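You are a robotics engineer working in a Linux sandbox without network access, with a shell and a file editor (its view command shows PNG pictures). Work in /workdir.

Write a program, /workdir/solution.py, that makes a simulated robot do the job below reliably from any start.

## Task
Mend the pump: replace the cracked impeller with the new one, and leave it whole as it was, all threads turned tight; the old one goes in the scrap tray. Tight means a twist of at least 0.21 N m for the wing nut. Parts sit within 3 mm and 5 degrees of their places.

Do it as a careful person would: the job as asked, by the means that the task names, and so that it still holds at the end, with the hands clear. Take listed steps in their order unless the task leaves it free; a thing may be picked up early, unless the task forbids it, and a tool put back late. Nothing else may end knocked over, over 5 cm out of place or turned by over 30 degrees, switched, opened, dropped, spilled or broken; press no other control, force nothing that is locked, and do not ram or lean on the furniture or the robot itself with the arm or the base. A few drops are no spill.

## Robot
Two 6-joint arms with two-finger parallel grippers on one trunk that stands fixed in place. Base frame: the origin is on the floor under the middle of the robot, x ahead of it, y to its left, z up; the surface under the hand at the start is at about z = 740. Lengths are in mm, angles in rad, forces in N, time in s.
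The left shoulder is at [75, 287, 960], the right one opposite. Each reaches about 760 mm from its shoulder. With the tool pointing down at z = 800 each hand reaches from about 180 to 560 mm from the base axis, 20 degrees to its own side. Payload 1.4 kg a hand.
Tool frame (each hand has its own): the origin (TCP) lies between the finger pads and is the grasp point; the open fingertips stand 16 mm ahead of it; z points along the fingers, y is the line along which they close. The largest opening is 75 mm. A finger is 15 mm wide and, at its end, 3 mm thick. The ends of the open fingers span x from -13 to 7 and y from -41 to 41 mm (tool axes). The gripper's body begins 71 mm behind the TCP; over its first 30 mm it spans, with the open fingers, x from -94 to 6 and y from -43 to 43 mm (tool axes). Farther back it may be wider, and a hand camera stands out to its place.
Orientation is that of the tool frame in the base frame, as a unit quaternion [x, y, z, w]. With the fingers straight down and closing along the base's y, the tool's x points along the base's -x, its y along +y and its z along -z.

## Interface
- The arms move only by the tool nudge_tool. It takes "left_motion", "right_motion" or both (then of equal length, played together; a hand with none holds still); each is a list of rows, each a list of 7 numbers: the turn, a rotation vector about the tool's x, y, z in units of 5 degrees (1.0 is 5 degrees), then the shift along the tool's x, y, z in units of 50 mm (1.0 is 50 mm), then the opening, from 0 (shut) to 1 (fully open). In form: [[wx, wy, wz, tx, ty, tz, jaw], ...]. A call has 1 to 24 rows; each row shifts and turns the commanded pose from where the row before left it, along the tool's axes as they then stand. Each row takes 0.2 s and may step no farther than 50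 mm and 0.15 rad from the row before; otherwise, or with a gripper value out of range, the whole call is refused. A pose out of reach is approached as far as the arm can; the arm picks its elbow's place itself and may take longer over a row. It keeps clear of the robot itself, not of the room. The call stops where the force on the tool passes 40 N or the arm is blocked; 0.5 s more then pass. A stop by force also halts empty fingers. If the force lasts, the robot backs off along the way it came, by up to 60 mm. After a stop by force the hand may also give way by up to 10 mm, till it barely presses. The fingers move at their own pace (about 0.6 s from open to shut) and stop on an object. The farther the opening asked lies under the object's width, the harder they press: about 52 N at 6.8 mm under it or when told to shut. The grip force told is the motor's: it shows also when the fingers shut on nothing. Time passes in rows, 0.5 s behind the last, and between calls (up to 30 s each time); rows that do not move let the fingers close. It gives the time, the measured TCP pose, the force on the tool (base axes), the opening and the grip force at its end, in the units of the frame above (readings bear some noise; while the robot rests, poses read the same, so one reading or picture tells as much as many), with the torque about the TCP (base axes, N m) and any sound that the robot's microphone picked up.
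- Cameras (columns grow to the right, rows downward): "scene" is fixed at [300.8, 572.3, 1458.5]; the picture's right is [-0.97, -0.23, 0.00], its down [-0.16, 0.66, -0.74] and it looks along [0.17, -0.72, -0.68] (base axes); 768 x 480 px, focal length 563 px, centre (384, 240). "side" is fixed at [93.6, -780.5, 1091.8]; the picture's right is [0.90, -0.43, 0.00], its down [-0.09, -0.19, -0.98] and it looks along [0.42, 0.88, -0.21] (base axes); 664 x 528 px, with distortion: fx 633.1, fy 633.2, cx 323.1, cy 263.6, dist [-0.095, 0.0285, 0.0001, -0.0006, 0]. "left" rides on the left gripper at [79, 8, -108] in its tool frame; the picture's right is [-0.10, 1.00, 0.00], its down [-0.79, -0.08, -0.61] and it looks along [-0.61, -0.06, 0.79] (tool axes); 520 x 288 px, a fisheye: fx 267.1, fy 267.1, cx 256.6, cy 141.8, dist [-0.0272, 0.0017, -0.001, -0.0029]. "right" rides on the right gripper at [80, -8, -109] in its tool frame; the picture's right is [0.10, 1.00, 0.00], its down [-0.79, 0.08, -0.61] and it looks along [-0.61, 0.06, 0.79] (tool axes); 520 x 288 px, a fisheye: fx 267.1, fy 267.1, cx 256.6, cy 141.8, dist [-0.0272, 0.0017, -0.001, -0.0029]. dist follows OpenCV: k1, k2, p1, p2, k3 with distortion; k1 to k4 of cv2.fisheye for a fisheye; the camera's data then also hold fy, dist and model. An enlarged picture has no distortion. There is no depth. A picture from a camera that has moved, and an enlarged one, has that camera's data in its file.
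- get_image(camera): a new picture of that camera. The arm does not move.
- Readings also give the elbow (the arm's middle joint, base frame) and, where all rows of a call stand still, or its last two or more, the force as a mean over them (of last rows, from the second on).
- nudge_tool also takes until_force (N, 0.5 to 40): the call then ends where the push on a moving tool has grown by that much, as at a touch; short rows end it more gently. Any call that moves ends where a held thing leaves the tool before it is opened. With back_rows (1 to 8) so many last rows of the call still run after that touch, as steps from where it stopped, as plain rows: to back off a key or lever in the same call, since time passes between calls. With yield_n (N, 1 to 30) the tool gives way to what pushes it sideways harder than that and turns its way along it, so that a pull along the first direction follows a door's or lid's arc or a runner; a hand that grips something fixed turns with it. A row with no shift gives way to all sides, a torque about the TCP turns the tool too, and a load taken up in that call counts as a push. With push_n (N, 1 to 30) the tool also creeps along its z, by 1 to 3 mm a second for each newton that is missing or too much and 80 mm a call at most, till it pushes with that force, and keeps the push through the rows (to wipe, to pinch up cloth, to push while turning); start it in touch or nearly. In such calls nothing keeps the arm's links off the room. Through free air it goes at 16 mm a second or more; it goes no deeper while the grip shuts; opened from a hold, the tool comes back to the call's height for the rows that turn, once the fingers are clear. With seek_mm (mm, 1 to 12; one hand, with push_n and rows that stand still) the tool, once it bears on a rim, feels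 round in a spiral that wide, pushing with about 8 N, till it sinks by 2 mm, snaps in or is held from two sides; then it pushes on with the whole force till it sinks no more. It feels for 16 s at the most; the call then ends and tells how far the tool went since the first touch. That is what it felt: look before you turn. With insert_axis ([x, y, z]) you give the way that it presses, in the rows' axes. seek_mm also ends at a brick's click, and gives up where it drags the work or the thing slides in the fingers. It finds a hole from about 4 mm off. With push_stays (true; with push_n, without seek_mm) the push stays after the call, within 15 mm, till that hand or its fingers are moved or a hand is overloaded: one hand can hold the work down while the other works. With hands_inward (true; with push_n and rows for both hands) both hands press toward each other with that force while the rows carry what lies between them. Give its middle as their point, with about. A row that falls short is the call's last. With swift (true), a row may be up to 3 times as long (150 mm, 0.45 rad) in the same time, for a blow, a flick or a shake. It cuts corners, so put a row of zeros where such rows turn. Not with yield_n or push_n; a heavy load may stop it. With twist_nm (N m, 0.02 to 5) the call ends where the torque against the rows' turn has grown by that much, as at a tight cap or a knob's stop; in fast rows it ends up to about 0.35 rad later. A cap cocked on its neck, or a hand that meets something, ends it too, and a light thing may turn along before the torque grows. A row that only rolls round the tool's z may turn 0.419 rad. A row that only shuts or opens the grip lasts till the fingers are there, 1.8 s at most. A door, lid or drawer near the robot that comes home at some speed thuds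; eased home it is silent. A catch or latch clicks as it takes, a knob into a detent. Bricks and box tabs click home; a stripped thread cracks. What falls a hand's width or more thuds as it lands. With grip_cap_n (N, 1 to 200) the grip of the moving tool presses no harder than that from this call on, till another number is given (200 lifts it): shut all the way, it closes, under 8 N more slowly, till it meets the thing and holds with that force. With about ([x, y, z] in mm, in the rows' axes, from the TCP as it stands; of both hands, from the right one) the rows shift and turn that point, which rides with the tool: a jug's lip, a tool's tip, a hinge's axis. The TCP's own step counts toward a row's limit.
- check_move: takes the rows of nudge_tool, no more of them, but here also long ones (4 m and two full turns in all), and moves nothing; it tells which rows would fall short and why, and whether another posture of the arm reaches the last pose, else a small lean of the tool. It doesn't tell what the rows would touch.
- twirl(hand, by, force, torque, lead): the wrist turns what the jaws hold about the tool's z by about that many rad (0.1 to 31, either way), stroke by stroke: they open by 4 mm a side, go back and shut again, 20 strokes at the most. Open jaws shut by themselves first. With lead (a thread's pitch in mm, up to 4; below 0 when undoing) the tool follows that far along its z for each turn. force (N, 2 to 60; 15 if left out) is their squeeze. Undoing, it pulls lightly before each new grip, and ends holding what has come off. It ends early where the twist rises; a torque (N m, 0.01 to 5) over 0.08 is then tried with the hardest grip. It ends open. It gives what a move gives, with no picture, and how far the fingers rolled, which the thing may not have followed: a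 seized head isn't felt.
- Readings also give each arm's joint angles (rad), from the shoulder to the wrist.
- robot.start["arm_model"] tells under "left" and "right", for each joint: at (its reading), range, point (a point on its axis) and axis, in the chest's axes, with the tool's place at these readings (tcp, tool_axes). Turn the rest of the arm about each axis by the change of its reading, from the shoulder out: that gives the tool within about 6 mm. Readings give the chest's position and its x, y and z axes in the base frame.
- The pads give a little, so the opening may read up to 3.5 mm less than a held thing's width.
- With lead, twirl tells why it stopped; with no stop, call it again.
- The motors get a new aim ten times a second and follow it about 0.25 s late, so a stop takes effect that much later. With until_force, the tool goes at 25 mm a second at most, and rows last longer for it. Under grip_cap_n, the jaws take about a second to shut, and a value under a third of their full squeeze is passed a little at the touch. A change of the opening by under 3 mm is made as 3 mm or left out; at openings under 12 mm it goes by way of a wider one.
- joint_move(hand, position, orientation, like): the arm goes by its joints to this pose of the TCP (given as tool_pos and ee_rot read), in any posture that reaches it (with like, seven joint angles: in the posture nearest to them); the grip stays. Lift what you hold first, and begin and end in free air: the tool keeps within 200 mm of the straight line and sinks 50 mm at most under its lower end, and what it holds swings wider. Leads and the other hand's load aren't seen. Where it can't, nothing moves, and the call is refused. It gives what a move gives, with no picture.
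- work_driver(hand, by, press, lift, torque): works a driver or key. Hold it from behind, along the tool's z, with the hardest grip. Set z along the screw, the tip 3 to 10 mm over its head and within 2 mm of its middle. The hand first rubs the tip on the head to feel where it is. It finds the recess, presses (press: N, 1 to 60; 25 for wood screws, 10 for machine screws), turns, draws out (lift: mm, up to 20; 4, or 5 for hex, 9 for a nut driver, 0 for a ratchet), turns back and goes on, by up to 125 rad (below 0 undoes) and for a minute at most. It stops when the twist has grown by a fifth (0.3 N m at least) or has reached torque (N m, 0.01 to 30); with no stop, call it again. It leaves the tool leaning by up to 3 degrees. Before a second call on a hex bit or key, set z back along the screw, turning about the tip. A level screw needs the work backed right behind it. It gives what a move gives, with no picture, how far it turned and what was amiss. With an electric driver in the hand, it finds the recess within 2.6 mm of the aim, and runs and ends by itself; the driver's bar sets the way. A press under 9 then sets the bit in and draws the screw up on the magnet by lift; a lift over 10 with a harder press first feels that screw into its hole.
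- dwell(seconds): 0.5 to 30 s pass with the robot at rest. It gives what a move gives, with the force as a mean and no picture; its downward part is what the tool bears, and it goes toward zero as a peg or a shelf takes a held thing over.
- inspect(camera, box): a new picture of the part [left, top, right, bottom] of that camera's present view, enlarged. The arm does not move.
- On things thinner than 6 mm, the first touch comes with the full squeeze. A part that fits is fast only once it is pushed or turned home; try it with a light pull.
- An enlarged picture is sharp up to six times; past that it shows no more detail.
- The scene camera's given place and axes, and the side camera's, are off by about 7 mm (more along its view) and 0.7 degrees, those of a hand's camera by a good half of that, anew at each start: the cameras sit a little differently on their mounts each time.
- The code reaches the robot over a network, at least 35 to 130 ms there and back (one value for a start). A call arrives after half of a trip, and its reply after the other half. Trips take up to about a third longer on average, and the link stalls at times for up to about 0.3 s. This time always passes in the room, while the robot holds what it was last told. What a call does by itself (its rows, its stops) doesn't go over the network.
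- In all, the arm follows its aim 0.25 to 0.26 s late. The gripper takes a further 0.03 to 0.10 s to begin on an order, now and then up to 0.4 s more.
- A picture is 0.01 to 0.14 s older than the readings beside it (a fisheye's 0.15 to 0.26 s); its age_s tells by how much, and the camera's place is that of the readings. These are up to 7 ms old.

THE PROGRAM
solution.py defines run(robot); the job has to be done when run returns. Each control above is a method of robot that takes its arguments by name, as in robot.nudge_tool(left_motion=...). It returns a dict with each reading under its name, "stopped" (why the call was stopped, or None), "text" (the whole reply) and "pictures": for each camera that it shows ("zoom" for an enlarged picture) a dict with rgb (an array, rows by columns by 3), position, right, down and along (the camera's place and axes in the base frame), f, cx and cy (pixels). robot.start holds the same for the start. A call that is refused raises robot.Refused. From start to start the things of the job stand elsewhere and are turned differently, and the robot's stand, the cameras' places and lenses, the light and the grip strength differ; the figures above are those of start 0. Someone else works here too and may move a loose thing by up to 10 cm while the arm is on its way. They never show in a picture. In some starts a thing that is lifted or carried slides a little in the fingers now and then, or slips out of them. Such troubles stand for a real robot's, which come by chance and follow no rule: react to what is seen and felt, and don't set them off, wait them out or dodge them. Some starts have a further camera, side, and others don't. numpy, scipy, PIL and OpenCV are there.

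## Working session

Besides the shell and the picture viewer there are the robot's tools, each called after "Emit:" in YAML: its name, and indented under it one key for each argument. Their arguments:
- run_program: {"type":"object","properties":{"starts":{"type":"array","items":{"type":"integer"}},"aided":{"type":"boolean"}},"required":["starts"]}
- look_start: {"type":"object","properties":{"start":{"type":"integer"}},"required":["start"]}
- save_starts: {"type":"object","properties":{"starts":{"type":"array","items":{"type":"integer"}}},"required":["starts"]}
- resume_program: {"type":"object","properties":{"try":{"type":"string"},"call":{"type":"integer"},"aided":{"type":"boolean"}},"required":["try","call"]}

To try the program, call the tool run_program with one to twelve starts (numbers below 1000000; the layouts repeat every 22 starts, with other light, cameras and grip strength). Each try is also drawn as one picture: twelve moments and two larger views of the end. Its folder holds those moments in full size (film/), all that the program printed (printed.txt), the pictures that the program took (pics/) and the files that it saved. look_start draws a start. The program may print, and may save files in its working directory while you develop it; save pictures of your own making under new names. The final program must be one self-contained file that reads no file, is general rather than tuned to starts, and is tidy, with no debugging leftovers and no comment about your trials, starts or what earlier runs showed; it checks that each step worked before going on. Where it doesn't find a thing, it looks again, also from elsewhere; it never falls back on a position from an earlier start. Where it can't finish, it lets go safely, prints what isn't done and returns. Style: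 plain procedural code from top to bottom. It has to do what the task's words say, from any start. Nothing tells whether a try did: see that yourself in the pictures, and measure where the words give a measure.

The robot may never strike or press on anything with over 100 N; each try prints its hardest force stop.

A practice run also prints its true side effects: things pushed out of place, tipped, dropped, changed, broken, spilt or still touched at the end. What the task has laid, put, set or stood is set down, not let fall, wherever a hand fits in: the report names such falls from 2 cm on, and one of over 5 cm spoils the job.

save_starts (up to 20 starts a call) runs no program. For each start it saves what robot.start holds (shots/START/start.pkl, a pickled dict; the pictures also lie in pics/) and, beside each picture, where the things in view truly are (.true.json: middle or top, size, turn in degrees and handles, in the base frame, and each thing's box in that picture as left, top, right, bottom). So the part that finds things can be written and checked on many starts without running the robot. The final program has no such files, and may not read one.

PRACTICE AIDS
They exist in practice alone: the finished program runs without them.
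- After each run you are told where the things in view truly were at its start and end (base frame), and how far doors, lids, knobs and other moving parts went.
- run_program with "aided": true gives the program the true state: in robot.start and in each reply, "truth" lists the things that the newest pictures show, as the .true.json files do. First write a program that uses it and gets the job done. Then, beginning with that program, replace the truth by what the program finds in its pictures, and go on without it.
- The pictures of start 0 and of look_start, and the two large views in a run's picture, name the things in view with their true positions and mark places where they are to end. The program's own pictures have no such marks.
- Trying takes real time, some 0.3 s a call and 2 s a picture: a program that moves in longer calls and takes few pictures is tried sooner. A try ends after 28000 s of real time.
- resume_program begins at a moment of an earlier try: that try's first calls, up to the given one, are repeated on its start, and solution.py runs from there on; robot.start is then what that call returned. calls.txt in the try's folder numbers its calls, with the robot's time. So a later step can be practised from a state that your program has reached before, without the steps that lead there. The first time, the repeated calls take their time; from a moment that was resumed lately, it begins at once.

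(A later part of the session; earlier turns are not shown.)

View /tmp/a.png

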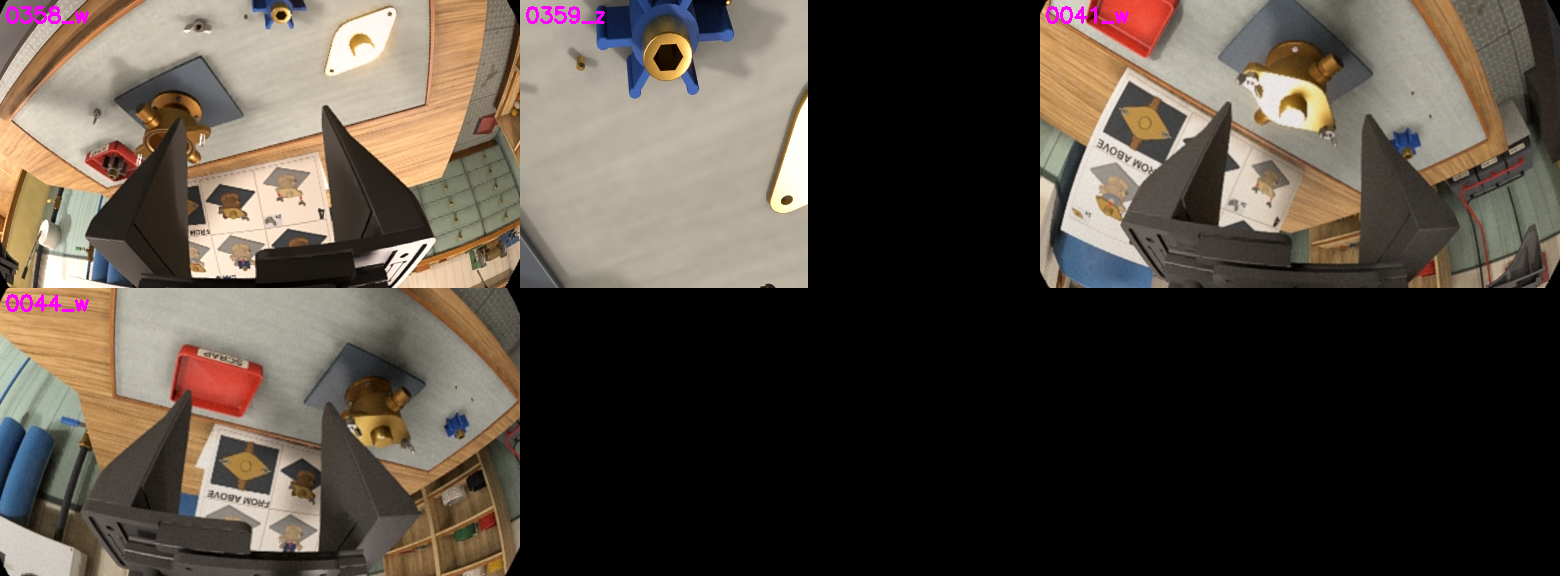

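```bash
cd /workdir; wc -l src/*.py; cat src/a_geo.py src/b_arm.py
```

```text
   71 src/a_geo.py
  241 src/b_arm.py
  220 src/c_vis.py
   77 src/d_parts.py
  157 src/e_look.py
  122 src/f_plan.py
  142 src/g_handle.py
  151 src/h_find.py
  273 src/i_job.py
 1454 total
import cv2
import numpy as np
from scipy import ndimage
from scipy.spatial import ConvexHull
from scipy.spatial.transform import Rotation

# ---------------------------------------------------------------- frames


def turn(vector):
    return cv2.Rodrigues(np.array(vector, float))[0]


def frame(rotation=np.eye(3), place=(0, 0, 0)):
    pose = np.eye(4)
    pose[:3, :3], pose[:3, 3] = rotation, place
    return pose


def at(x=0, y=0, z=0, yaw=0):
    return frame(turn([0, 0, np.radians(yaw)]), (x, y, z))


def inv(pose):
    return frame(pose[:3, :3].T, -pose[:3, :3].T @ pose[:3, 3])


def apply(pose, points):
    return np.asarray(points) @ pose[:3, :3].T + pose[:3, 3]


def bump(pose, step):
    """Shift a pose and turn it about its own origin, both in the outer axes."""
    return frame(turn(step[3:]) @ pose[:3, :3], pose[:3, 3] + step[:3])


def offset(goal, pose):
    """The step with which bump takes pose to goal."""
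    return np.r_[goal[:3, 3] - pose[:3, 3], Rotation.from_matrix(goal[:3, :3] @ pose[:3, :3].T).as_rotvec()]


def line(start, goal, stride=30.0, swing=0.12):
    """Evenly spaced poses on the straight way, without the start."""
    step = offset(goal, start)
    count = int(np.ceil(max(np.linalg.norm(step[:3]) / stride, np.linalg.norm(step[3:]) / swing, 1e-6)))
    return [bump(start, step * (i + 1) / count) for i in range(count)]


def pointing(yaw, lean):
    """Tool axes: fingers down, leaning toward the heading yaw, closing across it (degrees)."""
    return at(yaw=yaw) @ frame(turn([0, -np.radians(lean), 0]) @ np.diag([-1.0, 1, -1]))


def yaw_of(pose):
    return np.degrees(np.arctan2(-pose[0, 1], pose[1, 1]))


def tilt_of(pose):
    return np.degrees(np.arccos(np.clip(pose[2, 2], -1, 1)))


def wrap(angle, period=360):
    return (angle + period / 2) % period - period / 2


def lever(arm):
    """Maps a step of one point of a body to the step of the point that lies arm farther on."""
    matrix = np.eye(6)
    matrix[:3, 3:] = np.cross(np.eye(3), arm).T
    return matrix


# ---------------------------------------------------------------- arms

HANDS = ('left', 'right')
SIDE = {'left': 1, 'right': -1}
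JOINTS = [0, 1, 3, 4, 5, 6]
FRICTION = np.array([4.5, 15, 7, 6, 7, 5]) / 1000  # how far each joint trails its aim, rad
STIFFNESS = np.array([80, 80, 80, 40, 12, 10]) * 1000  # N mm per rad
STRETCHED = 0.3  # the elbow's reading with the arm all but straight
ARM = {}
JOB = {}
PLACE = {}  # where each loose part is, in the pump's frame; a held one is left out


class Trouble(Exception):
    """A step did not work out."""


def forward(hand, q):
    """Tool pose as the motors read it, in the base frame, and its Jacobian."""
    arm = ARM[hand]
    rotation, shift = JOB['chest'][:3, :3], JOB['chest'][:3, 3]
    axes, points = [], []
    for axis, point, angle in zip(arm['axes'], arm['points'], q - arm['zero']):
        axes.append(rotation @ axis)
        points.append(rotation @ point + shift)
        rotation = rotation @ turn(axis * angle)
        shift = points[-1] - rotation @ point
    pose = frame(rotation, shift) @ arm['tool']
    return pose, np.r_[np.cross(axes, pose[:3, 3] - points).T, np.array(axes).T]


def inverse(hand, goal, q):
    """Joint angles near q at which the motors read goal, or None."""
    for _ in range(25):
        pose, jacobian = forward(hand, q)
        change = np.linalg.lstsq(jacobian, offset(goal, pose), rcond=None)[0]
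        q = q + change * min(1, 0.4 / max(abs(change).max(), 1e-9))
        if abs(change).max() < 1e-4:
            return q
    return None


# What parts the true tool pose from its reading: joint offsets, the stand and the tool's seat.
SPREAD = np.r_[[0.035] * 6, [12] * 3, [0.04] * 3, [2] * 3, [0.005] * 3]
LOCAL_SPREAD, LOCAL_RANGE = 0.004, 0.45
PLAY, PLAY_RANGE = 0.002, 0.25  # what holds for the newest sighting alone


def influence(pose, jacobian):
    return np.c_[jacobian, lever(pose[:3, 3] - [450, 0, 850]), np.kron(np.eye(2), pose[:3, :3])]


def error_at(hand, q):
    """Step from the read to the true tool pose, as learnt from the pictures so far."""
    arm = ARM[hand]
    if not arm['sightings']:
        return np.zeros(6)
    pose, jacobian = forward(hand, q)
    near = np.exp(-0.5 * ((arm['seen_at'] - q) ** 2).sum(1) / LOCAL_RANGE ** 2)
    fresh = np.exp(-0.5 * ((arm['seen_at'][-1] - q) ** 2).sum() / PLAY_RANGE ** 2) * (PLAY / LOCAL_SPREAD) ** 2
    return influence(pose, jacobian) @ arm['overall'] + jacobian @ (near @ arm['local'] + fresh * arm['local'][-1])


def learn(hand, q, true_pose, noise):
    """Add a sighting of the true tool pose to the arm's error model, a Gaussian process."""
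    arm = ARM[hand]
    pose, jacobian = forward(hand, q)
    axes = np.kron(np.eye(2), JOB['stand'][:3, :3])
    noise = axes @ noise @ axes.T + jacobian @ jacobian.T * PLAY ** 2
    arm['sightings'].append((q, offset(JOB['stand'] @ true_pose, pose), influence(pose, jacobian), noise))
    angles, errors, effects, noises = (np.array(column) for column in zip(*arm['sightings']))
    effect = effects.reshape(-1, len(SPREAD))
    near = np.exp(-0.5 * ((angles[:, None] - angles) ** 2).sum(2) / LOCAL_RANGE ** 2)
    kernel = effect * SPREAD ** 2 @ effect.T + LOCAL_SPREAD ** 2 * np.kron(near, np.ones((6, 6))) * (effect[:, :6] @ effect[:, :6].T)
    for i, block in enumerate(noises):
        kernel[6 * i:6 * i + 6, 6 * i:6 * i + 6] += block
    weights = np.linalg.solve(kernel, errors.ravel())
    arm['seen_at'] = angles
    arm['overall'] = SPREAD ** 2 * (effect.T @ weights)
    arm['local'] = LOCAL_SPREAD ** 2 * np.einsum('nij,ni->nj', effects[:, :, :6], weights.reshape(-1, 6))


def tool_pose(hand, q=None):
    """True tool pose in the pump's frame."""
    q = ARM[hand]['q'] if q is None else q
    return inv(JOB['stand']) @ bump(forward(hand, q)[0], error_at(hand, q))


def joints_for(hand, goal, q=None):
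    """Joint angles that truly bring the tool to goal (pump's frame), or None."""
    q = ARM[hand]['q'] if q is None else q
    for _ in range(3):
        q = inverse(hand, bump(JOB['stand'] @ goal, -error_at(hand, q)), q)
        if q is None:
            return None
    return q


def room(hand, q):
    """How far the joints are from their ends and the elbow from being stretched, rad."""
    if q is None:
        return -1.0
    low, high = ARM[hand]['range'].T
    return min((q - low).min(), (high - q).min(), 0.6 * (q[2] - STRETCHED))


def note(reply):
    for hand in HANDS:
        arm = ARM[hand]
        q = np.array(reply[hand + '_joint angles'])[JOINTS]
        arm['q'] = inverse(hand, frame(forward(hand, q)[0][:3, :3], reply[hand + '_tool_pos']), q)
        arm['gap'], arm['grip'] = reply[hand + '_finger_gap'], reply[hand + '_grip_force']
        axes = JOB['stand'][:3, :3].T
        arm['force'], arm['torque'] = axes @ reply[hand + '_contact_force'], axes @ reply[hand + '_wrist_torque']
    return reply['stopped']


def camera_frame(picture):
    axes = np.array([picture['right'], picture['down'], picture['along']]).T
    return frame(Rotation.from_matrix(axes).as_matrix(), picture['position'])


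def set_up(robot):
    start = robot.start
    JOB.clear()
    JOB.update(robot=robot, stand=at(430), chest=frame(np.array(start['chest axes']).T, start['chest position']))
    for hand in HANDS:
        model = start['arm_model'][hand]
        axes = np.array(model['axis'])[JOINTS]
        ARM[hand] = dict(axes=axes / np.linalg.norm(axes, axis=1)[:, None], points=np.array(model['point'])[JOINTS],
                         zero=np.array(model['at'])[JOINTS], range=np.array(model['range'])[JOINTS],
                         tool=frame(Rotation.from_matrix(np.array(model['tool_axes']).T).as_matrix(), model['tcp']),
                         sightings=[], jaw=1.0, holds=None, load=0.0, trim=np.zeros(6), adrift=False)
    note(start)
    for hand in HANDS:
        arm = ARM[hand]
        arm['aim'] = forward(hand, arm['q'])[0]
        arm['told_mount'] = inv(arm['aim']) @ camera_frame(start['pictures'][hand])
        arm['mount'] = arm['told_mount']


def play(hand, aims, gap=None, **options):
    """Send the arm through aims (poses as the motors read them). Tells why it was stopped, if so."""
    arm = ARM[hand]
    if gap is not None:
        arm['jaw'] = float(np.clip(gap / 75, 0, 1))
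    poses = [arm['aim']]
    for aim in aims:
        poses += line(poses[-1], aim, *((135, 0.435) if options.get('swift') else (45, 0.145)))
    for first in range(0, len(poses) - 1, 24):
        part = poses[first:first + 25]
        steps = [offset(inv(a) @ b, np.eye(4)).round(8) for a, b in zip(part, part[1:])]
        rows = [[*(np.degrees(step[3:]) / 5).tolist(), *(step[:3] / 50).tolist(), arm['jaw']] for step in steps]
        stopped = note(JOB['robot'].nudge_tool(**{hand + '_motion': rows}, **options))
        arm['aim'] = part[-1]
        if stopped:
            arm.update(aim=aim_for(hand, arm['q']), adrift=True)
        if arm['holds'] and arm['gap'] < 2:
            raise Trouble('the %s slipped out of the fingers' % release(hand))
        if stopped:
            return stopped
    return None


def release(hand):
    """Note that the held part stays behind. Gives its name."""
    arm = ARM[hand]
    name = arm['holds']
    PLACE[name] = tool_pose(hand) @ arm['grasp']
    arm.update(holds=None, load=0.0)
    return name


def settle(hand):
    """After a stop the aim is known only roughly: in free air, give the arm a new one outright."""
    arm = ARM[hand]
    if arm['adrift']:
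        aim, like = aim_for(hand, arm['q']), np.insert(arm['q'], 2, 0)
        note(JOB['robot'].joint_move(hand=hand, position=aim[:3, 3].tolist(), like=like.tolist(),
                                     orientation=Rotation.from_matrix(aim[:3, :3]).as_quat().tolist()))
        arm.update(aim=aim, adrift=False)


def aim_for(hand, q, press=0.0, drag=0):
    """The aim that holds the joints at q while the tool bears its load and presses down by press (N)."""
    lift = ARM[hand]['load'] - press
    return bump(forward(hand, q + lift * forward(hand, q)[1][2] / STIFFNESS + drag * FRICTION)[0], ARM[hand]['trim'])


def lead(hand, angles, press=0.0):
    """Aims that run ahead of a way through the joint angles by what friction holds back, and rest at its end."""
    aims, last, drag = [], ARM[hand]['q'], np.zeros(6)
    for q in angles:
        drag = np.clip(drag + (q - last) / (0.35 * FRICTION), -1, 1)
        aims.append(aim_for(hand, q, press, drag))
        last = q
    return aims + [aims[-1], aim_for(hand, last, press)]


def shoulder(hand):
    return apply(inv(JOB['stand']) @ JOB['chest'], ARM[hand]['points'][0])[:2]


def heading_to(hand, pose):
    """The heading from a hand's shoulder to a pose."""
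    x, y = pose[:2, 3] - shoulder(hand)
    return np.degrees(np.arctan2(y, x))


def trace(hand, poses):
    """Joint angles along the poses. Where the arm is too short for one, the tool leans outward as far as it takes."""
    angles = [ARM[hand]['q']]
    for pose in poses:
        axis = at(yaw=heading_to(hand, pose))[:3, 1]
        ways = (joints_for(hand, bump(pose, np.r_[0, 0, 0, -np.radians(lean) * axis]), angles[-1]) for lean in np.arange(0, 25, 0.7))
        q = next((q for q in ways if room(hand, q) > 0.06), None)
        if q is None:
            raise Trouble('a pose is out of the %s hand\'s reach' % hand)
        angles.append(q)
    return angles[1:]


def follow(hand, poses, gap=None, press=0.0, **options):
    """Move the tool through true poses in the pump's frame."""
    return play(hand, lead(hand, trace(hand, poses), press), gap, **options)


def move(hand, goal, gap=None, stride=25.0):
    """Go straight to a pose in free air, and learn from the miss how to trim the aims."""
    arm = ARM[hand]
    angles = trace(hand, line(tool_pose(hand), goal, stride))
    if play(hand, lead(hand, angles), gap):
        raise Trouble('something is in the %s hand\'s way' % hand)
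    miss = offset(forward(hand, angles[-1])[0], forward(hand, arm['q'])[0])
    arm['trim'] = arm['trim'] + 0.5 * miss / max(np.linalg.norm(miss[:3]) / 10, 1)


def jaws(hand, gap, rows=4, **options):
    return play(hand, [ARM[hand]['aim']] * rows, gap, **options)
```

```bash
cd /workdir; cat src/c_vis.py src/d_parts.py
```

```text
# ---------------------------------------------------------------- shapes and edges


def ring(radius, z, x=0, y=0, count=48, phase=0):
    angles = np.arange(count) * 2 * np.pi / count + phase
    return np.c_[x + radius * np.cos(angles), y + radius * np.sin(angles), np.full(count, z)]


def box(half_x, half_y, low, high, x=0, y=0):
    return np.array([[x + a * half_x, y + b * half_y, z] for a in (-1, 1) for b in (-1, 1) for z in (low, high)], float)


def solid(*corners, outlined=True, creased=True, filled=True):
    """The convex body round these corners. Its outline and its creases may show; if it is filled, it hides things and is in their way."""
    points = np.vstack(corners).astype(float)
    hull = ConvexHull(points)
    planes = hull.equations
    edges = np.array([(face[k - 1], face[k - 2], i, other[k]) for i, (face, other) in enumerate(zip(hull.simplices, hull.neighbors))
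                      for k in range(3) if other[k] > i and planes[i, :3] @ planes[other[k], :3] < 1 - 1e-7])
    return dict(starts=points[edges[:, 0]], ends=points[edges[:, 1]], near=planes[edges[:, 2]], far=planes[edges[:, 3]],
                planes=np.unique(planes.round(6), axis=0), middle=points.mean(0),
                radius=np.linalg.norm(points - points.mean(0), axis=1).max(), outlined=outlined, creased=creased, filled=filled)


def placed(solids, pose):
    back = np.linalg.inv(pose)
    return [dict(body, **{key: apply(pose, body[key]) for key in ('starts', 'ends', 'middle')},
                 **{key: body[key] @ back for key in ('near', 'far', 'planes')}) for body in solids]


def hidden(solids, eye, points, margin=0.15):
    """Which of the points lie behind one of the solids."""
    behind = np.zeros(len(points), bool)
    rays = (points - eye) / np.linalg.norm(points - eye, axis=1)[:, None]
    for body in solids:
        way = body['middle'] - eye
        which = np.flatnonzero(~behind & (way @ way - (rays @ way) ** 2 < body['radius'] ** 2))
        if body['filled'] and len(which):
            planes = body['planes']
            a = planes[:, :3] @ eye + planes[:, 3] + margin
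            b = points[which] @ planes[:, :3].T + planes[:, 3] + margin
            crossing = a / np.where(a == b, 1e-9, a - b)
            enters = np.where((a > 0) & (b <= 0), crossing, 0).max(1)
            leaves = np.where((a <= 0) & (b > 0), crossing, 1).min(1)
            behind[which] = (enters < leaves) & ~((a > 0) & (b > 0)).any(1)
    return behind


def outline(solids, eye, spacing):
    """Points on the visible outlines and creases, spacing rad apart, and the edges' directions."""
    points, directions = [], []
    for body in solids:
        if body['outlined']:
            near, far = (body[key][:, :3] @ eye + body[key][:, 3] > 0 for key in ('near', 'far'))
            sharp = body['creased'] & ((body['near'][:, :3] * body['far'][:, :3]).sum(1) < 0.8)
            shown = (near != far) | (near & far & sharp)
            starts, spans = body['starts'][shown], (body['ends'] - body['starts'])[shown]
            rays = starts + spans / 2 - eye
            lengths = np.linalg.norm(np.cross(spans, rays), axis=1) / (rays ** 2).sum(1) / spacing
            sums = np.r_[0, np.cumsum(lengths)]
            marks = np.arange(0.5, sums[-1])
            edge = np.searchsorted(sums, marks) - 1
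            points.append(starts[edge] + spans[edge] * ((marks - sums[edge]) / lengths[edge])[:, None])
            directions.append(spans[edge] / np.linalg.norm(spans[edge], axis=1)[:, None])
    points, directions = np.vstack(points), np.vstack(directions)
    free = ~hidden(solids, eye, points)
    return points[free], directions[free]


def project(picture, points):
    """Pixels of points given in the camera's frame."""
    radius = np.maximum(np.hypot(points[..., 0], points[..., 1]), 1e-9)
    if picture.get('model') == 'fisheye':
        angle = np.arctan2(radius, points[..., 2])
        scale = angle * np.polyval([*picture['dist'][::-1], 1], np.minimum(angle ** 2, 2)) / radius
    else:
        scale = 1 / np.maximum(points[..., 2], 1e-3)
    return np.stack([picture['cx'] - 0.5 + picture['f'] * points[..., 0] * scale,
                     picture['cy'] - 0.5 + picture.get('fy', picture['f']) * points[..., 1] * scale], -1)


def rays_of(picture, pixels):
    """Unit rays through pixels, in the camera's frame."""
    flat = (np.asarray(pixels, float) + 0.5 - [picture['cx'], picture['cy']]) / [picture['f'], picture.get('fy', picture['f'])]
    radius = np.maximum(np.linalg.norm(flat, axis=-1, keepdims=True), 1e-9)
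    angle = np.arctan(radius)
    if picture.get('model') == 'fisheye':
        for _ in range(6):
            angle = radius / np.polyval([*picture['dist'][::-1], 1], angle ** 2)
    return np.concatenate([flat / radius * np.sin(angle), np.cos(angle)], -1)


def in_view(picture, points):
    pixels = project(picture, points)
    inside = (points[..., 2] > 10) & (pixels > 4).all(-1) & (pixels < np.array(picture['rgb'].shape[1::-1]) - 5).all(-1)
    return pixels, inside


def slopes(picture, blur):
    """Gradients of brightness and of two colour contrasts along the columns and the rows."""
    if ('slopes', blur) not in picture:
        red, green, blue = np.sqrt(cv2.GaussianBlur(picture['rgb'].astype(np.float32), (0, 0), blur) + 8).transpose(2, 0, 1)
        layers = np.dstack([(red + green + blue) / 3, (red - blue) * 1.2, red + blue - 2 * green])
        picture['slopes', blur] = cv2.Sobel(layers, -1, 1, 0, scale=1 / 8), cv2.Sobel(layers, -1, 0, 1, scale=1 / 8)
    return picture['slopes', blur]


def warmth(picture, pixels):
    """How much redder than blue a picture is at these pixels, as a logarithm."""
    red, _, blue = np.log(cv2.GaussianBlur(picture['rgb'].astype(np.float32), (0, 0), 1.5) + 10).transpose(2, 0, 1)
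    return ndimage.map_coordinates(red - blue, [pixels[..., 1], pixels[..., 0]], order=1)


def model_edges(picture, solids, pose, others, spacing):
    """Edge points of solids at pose that the picture can show: points, pixels and normals."""
    camera = picture['pose']
    points, directions = outline(solids, apply(inv(pose), camera[:3, 3]), spacing / picture['f'])
    points, directions = apply(pose, points), directions @ pose[:3, :3].T
    pixels, inside = in_view(picture, apply(inv(camera), points))
    inside[inside] = ~hidden(others, camera[:3, 3], points[inside])
    points, directions, pixels = points[inside], directions[inside], pixels[inside]
    along = project(picture, apply(inv(camera), points + 0.1 * directions)) - pixels
    return points, pixels, along[:, ::-1] * [1, -1] / np.maximum(np.linalg.norm(along, axis=1), 1e-9)[:, None]


def nearest_edges(picture, pixels, normals, reach, brighter=False):
    """Distance along each normal to the likeliest edge, and how clear that edge is (0 to 1)."""
    steps = np.arange(-reach, reach + 0.01, 0.5)
    columns, rows = (pixels.T[:, :, None] + normals.T[:, :, None] * steps).astype(np.float32)
    dx, dy = (cv2.remap(layer, columns, rows, cv2.INTER_CUBIC) for layer in slopes(picture, picture['blur']))
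    nx, ny = normals.T[:, :, None, None]
    across, along = dx * nx + dy * ny, dx * ny - dy * nx
    if brighter:
        strength = clear = np.maximum(across[..., 0], 0)
        score = strength[:, 1:-1]
    else:
        strength = np.sqrt((across ** 2).sum(2))
        clear = np.sqrt(np.maximum(strength ** 2 - 4 * (along ** 2).sum(2), 0))
        score = (clear / (clear + 0.3) * np.exp(-0.5 * (steps / (0.6 * reach)) ** 2))[:, 1:-1]
    peak = (strength[:, 1:-1] > strength[:, :-2]) & (strength[:, 1:-1] >= strength[:, 2:])
    i, j = np.arange(len(pixels)), (score * peak).argmax(1)
    before, top, after = strength[i, j], strength[i, j + 1], strength[i, j + 2]
    distance = steps[j + 1] + 0.5 * np.clip(0.5 * (before - after) / np.minimum(before - 2 * top + after, -1e-6), -0.5, 0.5)
    return distance, np.clip((clear[i, j + 1] * peak[i, j] - 0.06) / 0.25, 0, 1)


def edge_rates(picture, points, pixels, normals, origin):
    """Pixels that each edge point moves along its normal for a step of the body about origin."""
    back = inv(picture['pose'])
    rates = np.stack([((project(picture, apply(back, points + 0.01 * axis)) - pixels) * normals).sum(1) / 0.01 for axis in np.eye(3)], 1)
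    return np.c_[rates, np.cross(points - origin, rates)]


def robust_step(rates, distances, weights, reach, stiffness, drift):
    step = np.zeros(6)
    for i in range(8):
        trust = weights / (1 + ((distances - rates @ step) / max(0.5 * reach * 0.75 ** i, 0.6)) ** 2) ** 2 / 6
        information = rates.T @ (rates * trust[:, None]) + stiffness
        step = np.linalg.solve(information, rates.T @ (trust * distances) - stiffness @ drift)
    return step, information


def fit(pictures, solids, pose, spread, others=(), reaches=(8, 6, 4, 3, 3), expected=None):
    """Lay solids on the pictures' edges. spread: its columns are the steps by which pose may be off.
    Gives the pose, the share of edge points that were found, and the pose's covariance."""
    expected = pose if expected is None else expected
    stiffness = np.linalg.inv(spread @ spread.T)
    share, information = 0.0, stiffness
    for reach in reaches:
        found = []
        for picture in pictures:
            points, pixels, normals = model_edges(picture, solids, pose, [*others, *picture['hand']], 4)
            if len(points):
                found.append((edge_rates(picture, points, pixels, normals, pose[:3, 3]), *nearest_edges(picture, pixels, normals, reach)))
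        if sum(len(rates) for rates, _, _ in found) < 12:
            return pose, 0.0, np.linalg.inv(stiffness)
        rates, distances, weights = (np.concatenate(column) for column in zip(*found))
        step, information = robust_step(rates, distances, weights, reach, stiffness, offset(pose, expected))
        pose = bump(pose, step)
        share = (weights * (abs(distances - rates @ step) < 1.2)).mean()
    return pose, share, np.linalg.inv(information)


def edge_maps(picture):
    """For each of 12 directions, how near each pixel is to an edge with that normal."""
    if 'maps' not in picture:
        dx, dy = slopes(picture, 1.5)
        maps = []
        for angle in np.arange(12) * np.pi / 12:
            nx, ny = np.cos(angle), np.sin(angle)
            clear = np.sqrt(np.maximum(((dx * nx + dy * ny) ** 2 - 4 * (dx * ny - dy * nx) ** 2).sum(2), 0))
            maps.append(cv2.GaussianBlur((clear / (clear + 0.2)).astype(np.float32), (0, 0), 1.5))
        picture['maps'] = np.array(maps)
    return picture['maps']


def scores(picture, edges, origin, steps):
    """How well the edge points lie on the picture's edges after each of the steps about origin."""
    points, _, normals = edges
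    direction = np.round(np.arctan2(normals[:, 1], normals[:, 0]) / np.pi * 12).astype(int) % 12
    moved = (points - origin) @ Rotation.from_rotvec(steps[:, 3:]).as_matrix().transpose(0, 2, 1) + origin + steps[:, None, :3]
    pixels, inside = in_view(picture, apply(inv(picture['pose']), moved))
    pixels = np.round(pixels * inside[..., None]).astype(int)
    return (edge_maps(picture)[direction, pixels[..., 1], pixels[..., 0]] * inside).mean(1)


def hunt(picture, solids, pose, spread, others=(), count=2500):
    """Random search for a pose near enough for fit to take over."""
    edges = model_edges(picture, solids, pose, [*others, *picture['hand']], 7)
    if len(edges[0]) < 12:
        return pose
    edges = [column[::len(column) // 250 + 1] for column in edges]
    chance = np.random.default_rng(0)
    steps = np.r_[np.zeros((1, 6)), chance.normal(size=(count, 6)) @ spread.T]
    for i in range(7):
        best = steps[np.argsort(-scores(picture, edges, pose[:3, 3], steps))[:30]]
        steps = np.r_[best, np.repeat(best, 20, 0) + chance.normal(size=(600, 6)) @ spread.T * 0.3 * 0.7 ** i]
    return bump(pose, best[0])


# ---------------------------------------------------------------- the parts, in mm

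MAT, PLATE, SEAT = 752.0, 761.0, 832.0  # heights of the board's mat, the pump's base plate and the housing's top


def pipe(sign, *sections):
    return solid(*(ring(radius, sign * x, count=24)[:, [2, 0, 1]] + [0, 0, 815] for radius, x in sections))


def pump_body():
    parts = [solid(box(65, 85, MAT, PLATE)), solid(ring(39.8, PLATE), ring(39.8, 767.2)),
             solid(ring(21, 767.2), ring(21, 794.2)), solid(ring(38, 794.2), ring(38, SEAT)),
             mark(35.5, SEAT), mark(33.25, SEAT), mark(31.1, SEAT),
             solid(*(ring(radius, z, count=6, phase=np.pi / 2) for radius, z in ((5.83, 826), (5.83, 834.3), (4.65, 836.2))))]
    for s in (-1, 1):
        parts += [pipe(s, (12.76, 30), (12.76, 47.2)), pipe(s, (9.8, 47.2), (9.8, 53.2)), pipe(s, (10.9, 53.2), (9.16, 67.4)),
                  solid(*(box(x, 0, 822.6, SEAT, y=s * y) for x, y in ((14.9, 34), (8.9, 61.9), (4, 67)))),
                  solid(*(ring(radius, z, 0, s * 58, 16) for radius, z in ((2.95, SEAT), (2.95, 848.4), (2, 850.3))))]
        parts += [solid(*(ring(4.6, z, s * 23.4, t * 23.4, 6) for z in (767.2, 772.4))) for t in (-1, 1)]
    return parts


def finger_shapes(gap):
    tip = [[x, y, 16] for x in (-6.4, 4.95) for y in (0, 2.95)] + [[4.81, y, 14] for y in (0, 3.37)]
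    knee = [[4.99, 0.25, -10.94], [4.99, 7.71, -10.94], [-29.4, 0.25, -10.94], [-29.4, 2, -10.94]]
    root = [[5.28, 2.16, -35], [5.28, 17.54, -35], [-42.9, 2.16, -35], [-42.9, 4, -35]]
    return [solid((np.array(corners) + [0, gap / 2, 0]) * [1, s, 1]) for s in (-1, 1) for corners in (tip + knee, knee + root)]


def hand_shapes(gap):
    """Somewhat more than the gripper hides from its own camera."""
    tip, knee, root = box(7, 3.5, 17.5, 17.5, -0.5, 1.5), box(19, 5.5, -11, -11, -12, 4), box(52, 18, -60, -60, -42, 16)
    return [solid((np.r_[a, b] + [0, gap / 2, 0]) * [1, s, 1]) for s in (-1, 1) for a, b in ((tip, knee), (knee, root))] + \
        [solid(box(52, 60, -130, -55, -42))]


def mark(radius, z, y=0, count=32, phase=0):
    """The rim of a hole or of a flat ring."""
    return solid(ring(radius, z - 0.1, 0, y, count, phase), ring(radius, z + 0.05, 0, y, count, phase), filled=False)


def impeller():
    vane = [solid(box(1.75, 6.5, 0, 29.1, y=19.5)), solid(ring(2.7, 0, 0, 25.9, 12), ring(2.7, 29.1, 0, 25.9, 12))]
    return [solid(ring(14.15, 0, count=24), ring(14.15, 29.1, count=24)), mark(6, 44, count=6, phase=np.pi / 2),
            solid(ring(10, 29.1, count=24), ring(10, 43.6, count=24), ring(9.55, 44, count=24)),
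            *(body for k in range(6) for body in placed(vane, at(yaw=60 * k)))]


def tray():
    walls = [solid(box(*half, 0, 25, *(s * np.array(place))), outlined=False) for s in (-1, 1) for half, place in (((1, 54), (48, 0)), ((44, 1), (0, 58)))]
    corners = [ring(8, z, a * 41.8, b * 51.8, 12) for z in (0.6, 24.4) for a in (-1, 1) for b in (-1, 1)]
    return walls + [solid(box(44, 54, 0, 4), outlined=False), solid(*corners, creased=False, filled=False)]


BODY = pump_body()
WING = ((5.2, 2.1), (14.25, 7.45), (16, 12.8), (16, 19.15), (13.1, 21), (9.05, 19.1), (5.2, 8.6))

# A part's frame has its origin in the middle of its foot. symmetry: the turn after which it looks the same.
# It is gripped at the height grip_at, from one of the headings, with squeeze (N); the opening then lies within gaps.
# On the pump, it touches shaft or studs at the height meets, and may be turned to and fro by wiggle to find them.
NUT = dict(solids=[solid(ring(7.55, 0, count=24), ring(7.55, 10.1, count=24)), mark(4.4, 10.1),
                   *(solid(*(box(1.8, 0, z, z, y=s * y) for y, z in WING)) for s in (-1, 1))],
           radius=17, height=21, symmetry=180, weight=0.1, grip_at=15.5, headings=(0, 180), gaps=(28, 34),
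           warmth=(-0.4, 0.6), squashes=(), meets=850.3, wiggle=0, push=6, pull=8, stops=(0, 3, 6, 14), rests_at=6)
COVER = dict(solids=[solid(*(ring(radius, z, 0, y) for z in (0, 4) for radius, y in ((38, 0), (9.86, 58), (9.86, -58)))),
                     solid(ring(15.37, 4), ring(15.37, 20.8), ring(13.2, 23)), mark(3.8, 4, 58), mark(3.8, 4, -58)],
             radius=68, height=23, symmetry=180, weight=2.7, grip_at=16, headings=range(0, 360, 30), gaps=(27, 33),
             warmth=(0.5, 9), squashes=(), meets=850.3, wiggle=1, push=6, pull=30, stops=(0, 6, 12, 18), rests_at=0)
IMPELLER = dict(solids=impeller(), radius=29, height=44, symmetry=60, weight=0.7, grip_at=43, headings=range(30, 390, 60),
                gaps=(9, 20), squashes=np.arange(0, 0.41, 0.02), meets=836.2, wiggle=3, push=30,
                pull=36, stops=(0, 7, 14, 21, 28, 34), rests_at=0)
NUTS = ('left nut', 'right nut')
PARTS = {'left nut': dict(NUT, seat=at(0, 58, 836)), 'right nut': dict(NUT, seat=at(0, -58, 836)),
         'cover': dict(COVER, seat=at(z=SEAT)), 'old impeller': dict(IMPELLER, seat=at(z=802), warmth=(-0.25, 0.8)),
         'new impeller': dict(IMPELLER, seat=at(z=802), warmth=(-9, -0.25)),
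         'tray': dict(solids=tray(), radius=78, height=25, symmetry=180, warmth=(0.6, 9))}
```

```bash
cd /workdir; cat src/e_look.py src/f_plan.py
```

```text
# ---------------------------------------------------------------- looking

SURE = 0.45  # the share of a thing's edges that must be found in a picture


def aim_picture(picture):
    """Give a hand's picture the camera's pose and the hand's shapes, by the present error model."""
    hand = picture['of']
    tool = tool_pose(hand, picture['q'])
    picture['pose'] = tool @ ARM[hand]['mount']
    picture['hand'] = placed(hand_shapes(picture['gap']), tool)
    return picture


def snap(hand, window=None):
    arm = ARM[hand]
    if window is None:
        picture = dict(JOB['robot'].get_image(camera=hand)['pictures'][hand], blur=0.8)
    else:
        picture = dict(JOB['robot'].inspect(camera=hand, box=[int(edge) for edge in window])['pictures']['zoom'], blur=1.0)
    q = inverse(hand, camera_frame(picture) @ inv(arm['told_mount']), arm['q'])
    picture.update(of=hand, q=q, gap=arm['gap'])
    return aim_picture(picture)


def zoom(hand, point, radius):
    """An enlarged picture of what lies within radius of a point."""
    lens = JOB['robot'].start['pictures'][hand]
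    seen = apply(inv(tool_pose(hand) @ ARM[hand]['mount']), point)
    half = int(np.clip(lens['f'] * radius / np.linalg.norm(seen), 35, 130))
    column, row = np.clip(project(lens, seen), half, np.array(lens['rgb'].shape[1::-1]) - half).astype(int)
    return snap(hand, [column - half, row - half, column + half, row + half])


def calibrate(hand):
    """Find where the hand's camera truly sits, from the dark fingers' outlines at three openings."""
    arm = ARM[hand]
    move(hand, inv(JOB['stand']) @ at(330, SIDE[hand] * 250, 900) @ pointing(0, 0))
    pictures = []
    for gap, window in ((15, (200, 50, 320, 170)), (38, (200, 50, 320, 170)), (75, (170, 20, 350, 200))):
        jaws(hand, gap, 5)
        pictures.append(snap(hand, window))
    shift = np.eye(4)
    for reach in (40, 30, 20, 12, 8, 6, 4, 3, 3):
        found = []
        for picture in pictures:
            picture['pose'] = arm['told_mount']
            shapes, eye = placed(finger_shapes(picture['gap']), shift), picture['pose'][:3, 3]
            points, pixels, normals = model_edges(picture, shapes, np.eye(4), [], 4)
            before, after = (hidden(shapes, eye, apply(picture['pose'], 400 * rays_of(picture, pixels + s * normals)), 0) for s in (-1.5, 1.5))
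            keep = (before != after) & (apply(inv(shift), points)[:, 2] > -33)
            points, pixels, normals = points[keep], pixels[keep], (normals * np.where(before, 1, -1)[:, None])[keep]
            found.append((edge_rates(picture, points, pixels, normals, eye), *nearest_edges(picture, pixels, normals, reach, True)))
        rates, distances, weights = (np.concatenate(column) for column in zip(*found))
        step, _ = robust_step(rates, distances, weights, reach, np.diag([3.0 ** -2] * 3 + [0.005 ** -2] * 3), offset(shift @ at(*eye), at(*eye)))
        shift = bump(at(*eye), step) @ inv(at(*eye)) @ shift
    arm['mount'] = inv(shift) @ arm['told_mount']
    move(hand, at(z=70) @ tool_pose(hand))


def held_pose(hand):
    return tool_pose(hand) @ ARM[hand]['grasp']


def held_shapes(hand):
    """The held part in its own frame, as far as the fingers squash it."""
    arm = ARM[hand]
    across = arm['grasp'][1, :3]
    return placed(PARTS[arm['holds']]['solids'], frame(np.eye(3) - arm['squash'] * np.outer(across, across)))


def part_shapes(names):
    return [body for name in names if name in PLACE for body in placed(PARTS[name]['solids'], PLACE[name])] + \
        [body for hand in HANDS if ARM[hand]['holds'] in names for body in placed(held_shapes(hand), held_pose(hand))]


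def all_but(*names):
    return BODY + part_shapes([name for name in PARTS if name not in names])


def seated(name, within=3.0):
    """Whether a part is known to be at its place on the pump."""
    return name in PLACE and np.linalg.norm(offset(PLACE[name], PARTS[name]['seat'])[:3]) < within and tilt_of(PLACE[name]) < 4


def over_seat(name, pose, margin=0.0):
    """Whether a part at pose is down on its shaft or studs, or within margin of touching them."""
    return 'seat' in PARTS[name] and np.linalg.norm(offset(pose, PARTS[name]['seat'])[:2]) < 8 and pose[2, 3] < PARTS[name]['meets'] + margin


def on_pump(name):
    return name in PLACE and over_seat(name, PLACE[name], 3)


def bearings(pictures, doubt, guess=np.eye(4)):
    """Fit the pump to a hand's pictures and learn from it where the tool truly is. Tells whether that worked."""
    hand, q = pictures[0]['of'], pictures[0]['q']
    pivot, fixed = at(z=SEAT), ['cover'] if seated('cover', 1.5) else []
    shapes, others = placed(BODY + part_shapes(fixed), inv(pivot)), part_shapes([name for name in PARTS if name not in fixed])
    spread = np.diag([1, 1, 1, 0.005, 0.005, 0.005]) * doubt
    pose = hunt(pictures[0], shapes, guess @ pivot, spread, others, int(400 * doubt))
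    pose, share, _ = fit(pictures[:1], shapes, pose, 2.5 * spread, others, (5, 4, 3), guess @ pivot)
    if share < SURE:
        return False
    pose, _, covariance = fit(pictures, shapes, pose, 2.5 * spread, others, (8, 6, 4, 3), guess @ pivot)
    tool = pivot @ inv(pose) @ tool_pose(hand, q)
    carry = lever(tool[:3, 3] - pivot[:3, 3])
    learn(hand, q, tool, carry @ covariance @ carry.T)
    for picture in pictures:
        aim_picture(picture)
    return True


def look(hand, name, pose):
    """An enlarged picture of a part at pose, after taking bearings from the pump."""
    part = PARTS[name]
    pictures = [snap(hand), zoom(hand, apply(pose, [0, 0, part['height'] / 2]), 1.1 * part['radius'] + 14)]
    if not bearings(pictures, 2.5) and np.hypot(*pose[:2, 3]) < 80 and not bearings(pictures, 8):
        raise Trouble('the pump is not where it was')
    return pictures[1]


def match(picture, solids, pose, spread, others):
    """The pose near the expected one at which solids fit the picture best, and the share of their edges found."""
    fits = [fit([picture], solids, start, spread, others, expected=pose) for start in (pose, hunt(picture, solids, pose, spread, others, 1500))]
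    return max(fits, key=lambda found: found[1])[:2]


def spot(hand, name, spread=(3, 3, 1.5, 0.01, 0.01, 0.1)):
    """Look at a part where it is thought to be and correct its place. Tells whether it is there."""
    picture = look(hand, name, PLACE[name])
    pose, share = match(picture, PARTS[name]['solids'], PLACE[name], np.diag(spread), all_but(name))
    if share > SURE:
        PLACE[name] = pose
    return share > SURE


def examine(hand):
    """Measure how the held part sits in the fingers. Tells whether that worked."""
    arm = ARM[hand]
    name = arm['holds']
    picture = look(hand, name, held_pose(hand))
    tool, others = tool_pose(hand, picture['q']), all_but(name)
    expected = tool @ arm['grasp']
    axes = lever(expected[:3, 3] - tool[:3, 3]) @ np.kron(np.eye(2), tool[:3, :3])
    for slid in (1, 3):
        spread, found = axes @ np.diag([2 * slid, 0.7, 2 * slid, 0.02, 0.06 * slid, 0.04]), []
        for arm['squash'] in (arm['squash'], *PARTS[name]['squashes']):
            found.append((*match(picture, held_shapes(hand), expected, spread, others), arm['squash']))
            if found[0][1] > 0.6:
                break
        pose, share, arm['squash'] = max(found, key=lambda fitted: fitted[1])
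        if share > SURE:
            arm['grasp'] = inv(tool) @ pose
            return True
    return False


# ---------------------------------------------------------------- planning

OVER_ALL = 870.0  # a height that clears the whole pump
GRIPPER = np.r_[np.mgrid[-94:7:20, -43:44:17.2, -101:-70:30].reshape(3, -1).T, np.mgrid[40:101:15, -28:29:14, -128:-87:20].reshape(3, -1).T]


def grip_on(name, heading, lean):
    """The tool's pose in the frame of an upright part."""
    return at(z=PARTS[name]['grip_at']) @ pointing(heading, lean) @ at(2, 0, -7)


def opening_for(name):
    return PARTS[name]['gaps'][1] + 12


def raised(pose, height):
    return at(z=max(height - pose[2, 3], 0)) @ pose


def posture(hand, tool):
    """The joint angles for a tool pose with the elbow up, or None."""
    heading = heading_to(hand, tool)
    roll = wrap(yaw_of(tool) - heading)
    swivel, wrist = SIDE[hand] * np.radians([-heading - yaw_of(JOB['stand']), roll])
    return joints_for(hand, tool, np.array([swivel, 0.7, 1.2, 1.0, 1.57, wrist])) if abs(roll) < 135 else None


def edge_points(solids, count):
    return np.vstack([np.linspace(body['starts'], body['ends'], count).reshape(-1, 3) for body in solids])


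def clearance(points, solids):
    """How far the points stay from the mat and from the solids, up to 30 mm."""
    least = min(points[:, 2].min() - MAT, 30)
    for body in solids:
        near = points[((points - body['middle']) ** 2).sum(1) < (body['radius'] + 30) ** 2]
        if len(near) and body['filled']:
            least = min(least, (near @ body['planes'][:, :3].T + body['planes'][:, 3]).max(1).min())
    return least


def ease(hand, tool, name, obstacles):
    """How well a hand can work on a part at this tool pose and lift it from there; below 0 it can't."""
    free = min(room(hand, posture(hand, tool)), 0.3)
    if free > 0:
        free = min(free, room(hand, posture(hand, raised(tool, OVER_ALL + PARTS[name]['height'] + 10))))
    if free > 0:
        fingers = apply(tool, edge_points(finger_shapes(opening_for(name)), 4))
        free = min(free, (clearance(fingers, obstacles) + 2) / 10, (clearance(apply(tool, GRIPPER), obstacles) - 10) / 60)
    return free - 0.06


def best_way(name, targets, hands=HANDS):
    """The hand and the grip with which a part is best taken and brought to one of the targets, or None."""
    obstacles, ways = all_but(name), []
    for hand in hands:
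        for heading in PARTS[name]['headings']:
            for lean in (15, 5, 25, 35):
                grip = grip_on(name, heading, lean)
                first = ease(hand, PLACE[name] @ grip, name, obstacles)
                both = min(first, max(ease(hand, target @ grip, name, obstacles) for target in targets)) if first > 0 else first
                if both > 0:
                    twist = abs(wrap(yaw_of(PLACE[name] @ grip) - heading_to(hand, PLACE[name])))
                    ways.append((both - 0.005 * abs(lean - 15) - 0.0003 * twist, hand, grip))
    return max(ways, key=lambda way: way[0])[1:] if ways else None


def alike(name, pose):
    """The poses in which a part is as good as at pose."""
    return [pose @ at(yaw=yaw) for yaw in range(0, 360, PARTS[name]['symmetry'])]


def best_target(hand, targets):
    """The one of the targets to which the hand brings what it holds most easily."""
    name, grip = ARM[hand]['holds'], inv(ARM[hand]['grasp'])
    obstacles = all_but(name)
    eases = [ease(hand, target @ grip, name, obstacles) for target in targets]
    if max(eases) < -0.02:
        raise Trouble('the %s cannot be brought there as it is held' % name)
    turns = [abs(wrap(yaw_of(target) - yaw_of(held_pose(hand)))) for target in targets]
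    return targets[np.argmax(np.array(eases) - 0.0001 * np.array(turns))]


def travel(hand, goal, gap=None):
    """Go up, across and down to goal, no higher than the things on the way call for."""
    arm, start = ARM[hand], tool_pose(hand)
    first, last = (heading_to(hand, pose) + wrap(yaw_of(pose) - heading_to(hand, pose)) for pose in (start, goal))
    middle = bump(start, np.r_[(goal[:3, 3] - start[:3, 3]) / 2, 0, 0, np.radians(last - first) / 2])
    points = np.r_[GRIPPER, edge_points(finger_shapes(max(arm['gap'], gap or 0)), 3)]
    if arm['holds']:
        points = np.r_[points, apply(arm['grasp'], edge_points(held_shapes(hand), 1)[::3])]
    obstacles = all_but(arm['holds'])
    for height in np.arange(min(start[2, 3], goal[2, 3]), 1000, 8):
        corners = [raised(pose, height) for pose in (start, middle, goal)]
        across = [corners[0], *line(*corners[:2]), *line(*corners[1:])]
        if all(apply(pose, points)[:, 2].min() > MAT + 48 and clearance(apply(pose, points), obstacles) > 14 for pose in across):
            break
    if follow(hand, line(start, corners[0], 20) + across):
        raise Trouble('something is in the %s hand\'s way' % hand)
    settle(hand)
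    move(hand, goal, gap)


def rest(hand):
    """Take a hand up and back to its own side."""
    goal = inv(JOB['stand']) @ at(260, SIDE[hand] * 370, 990) @ pointing(0, 0)
    if np.linalg.norm(offset(goal, tool_pose(hand))[:3]) > 60:
        travel(hand, goal)


def make_way(hand):
    rest(other_than(hand))


def nearest_hand(place):
    return min(HANDS, key=lambda hand: np.linalg.norm(place[:2] - shoulder(hand)))


def other_than(hand):
    return HANDS[1 - HANDS.index(hand)]
```

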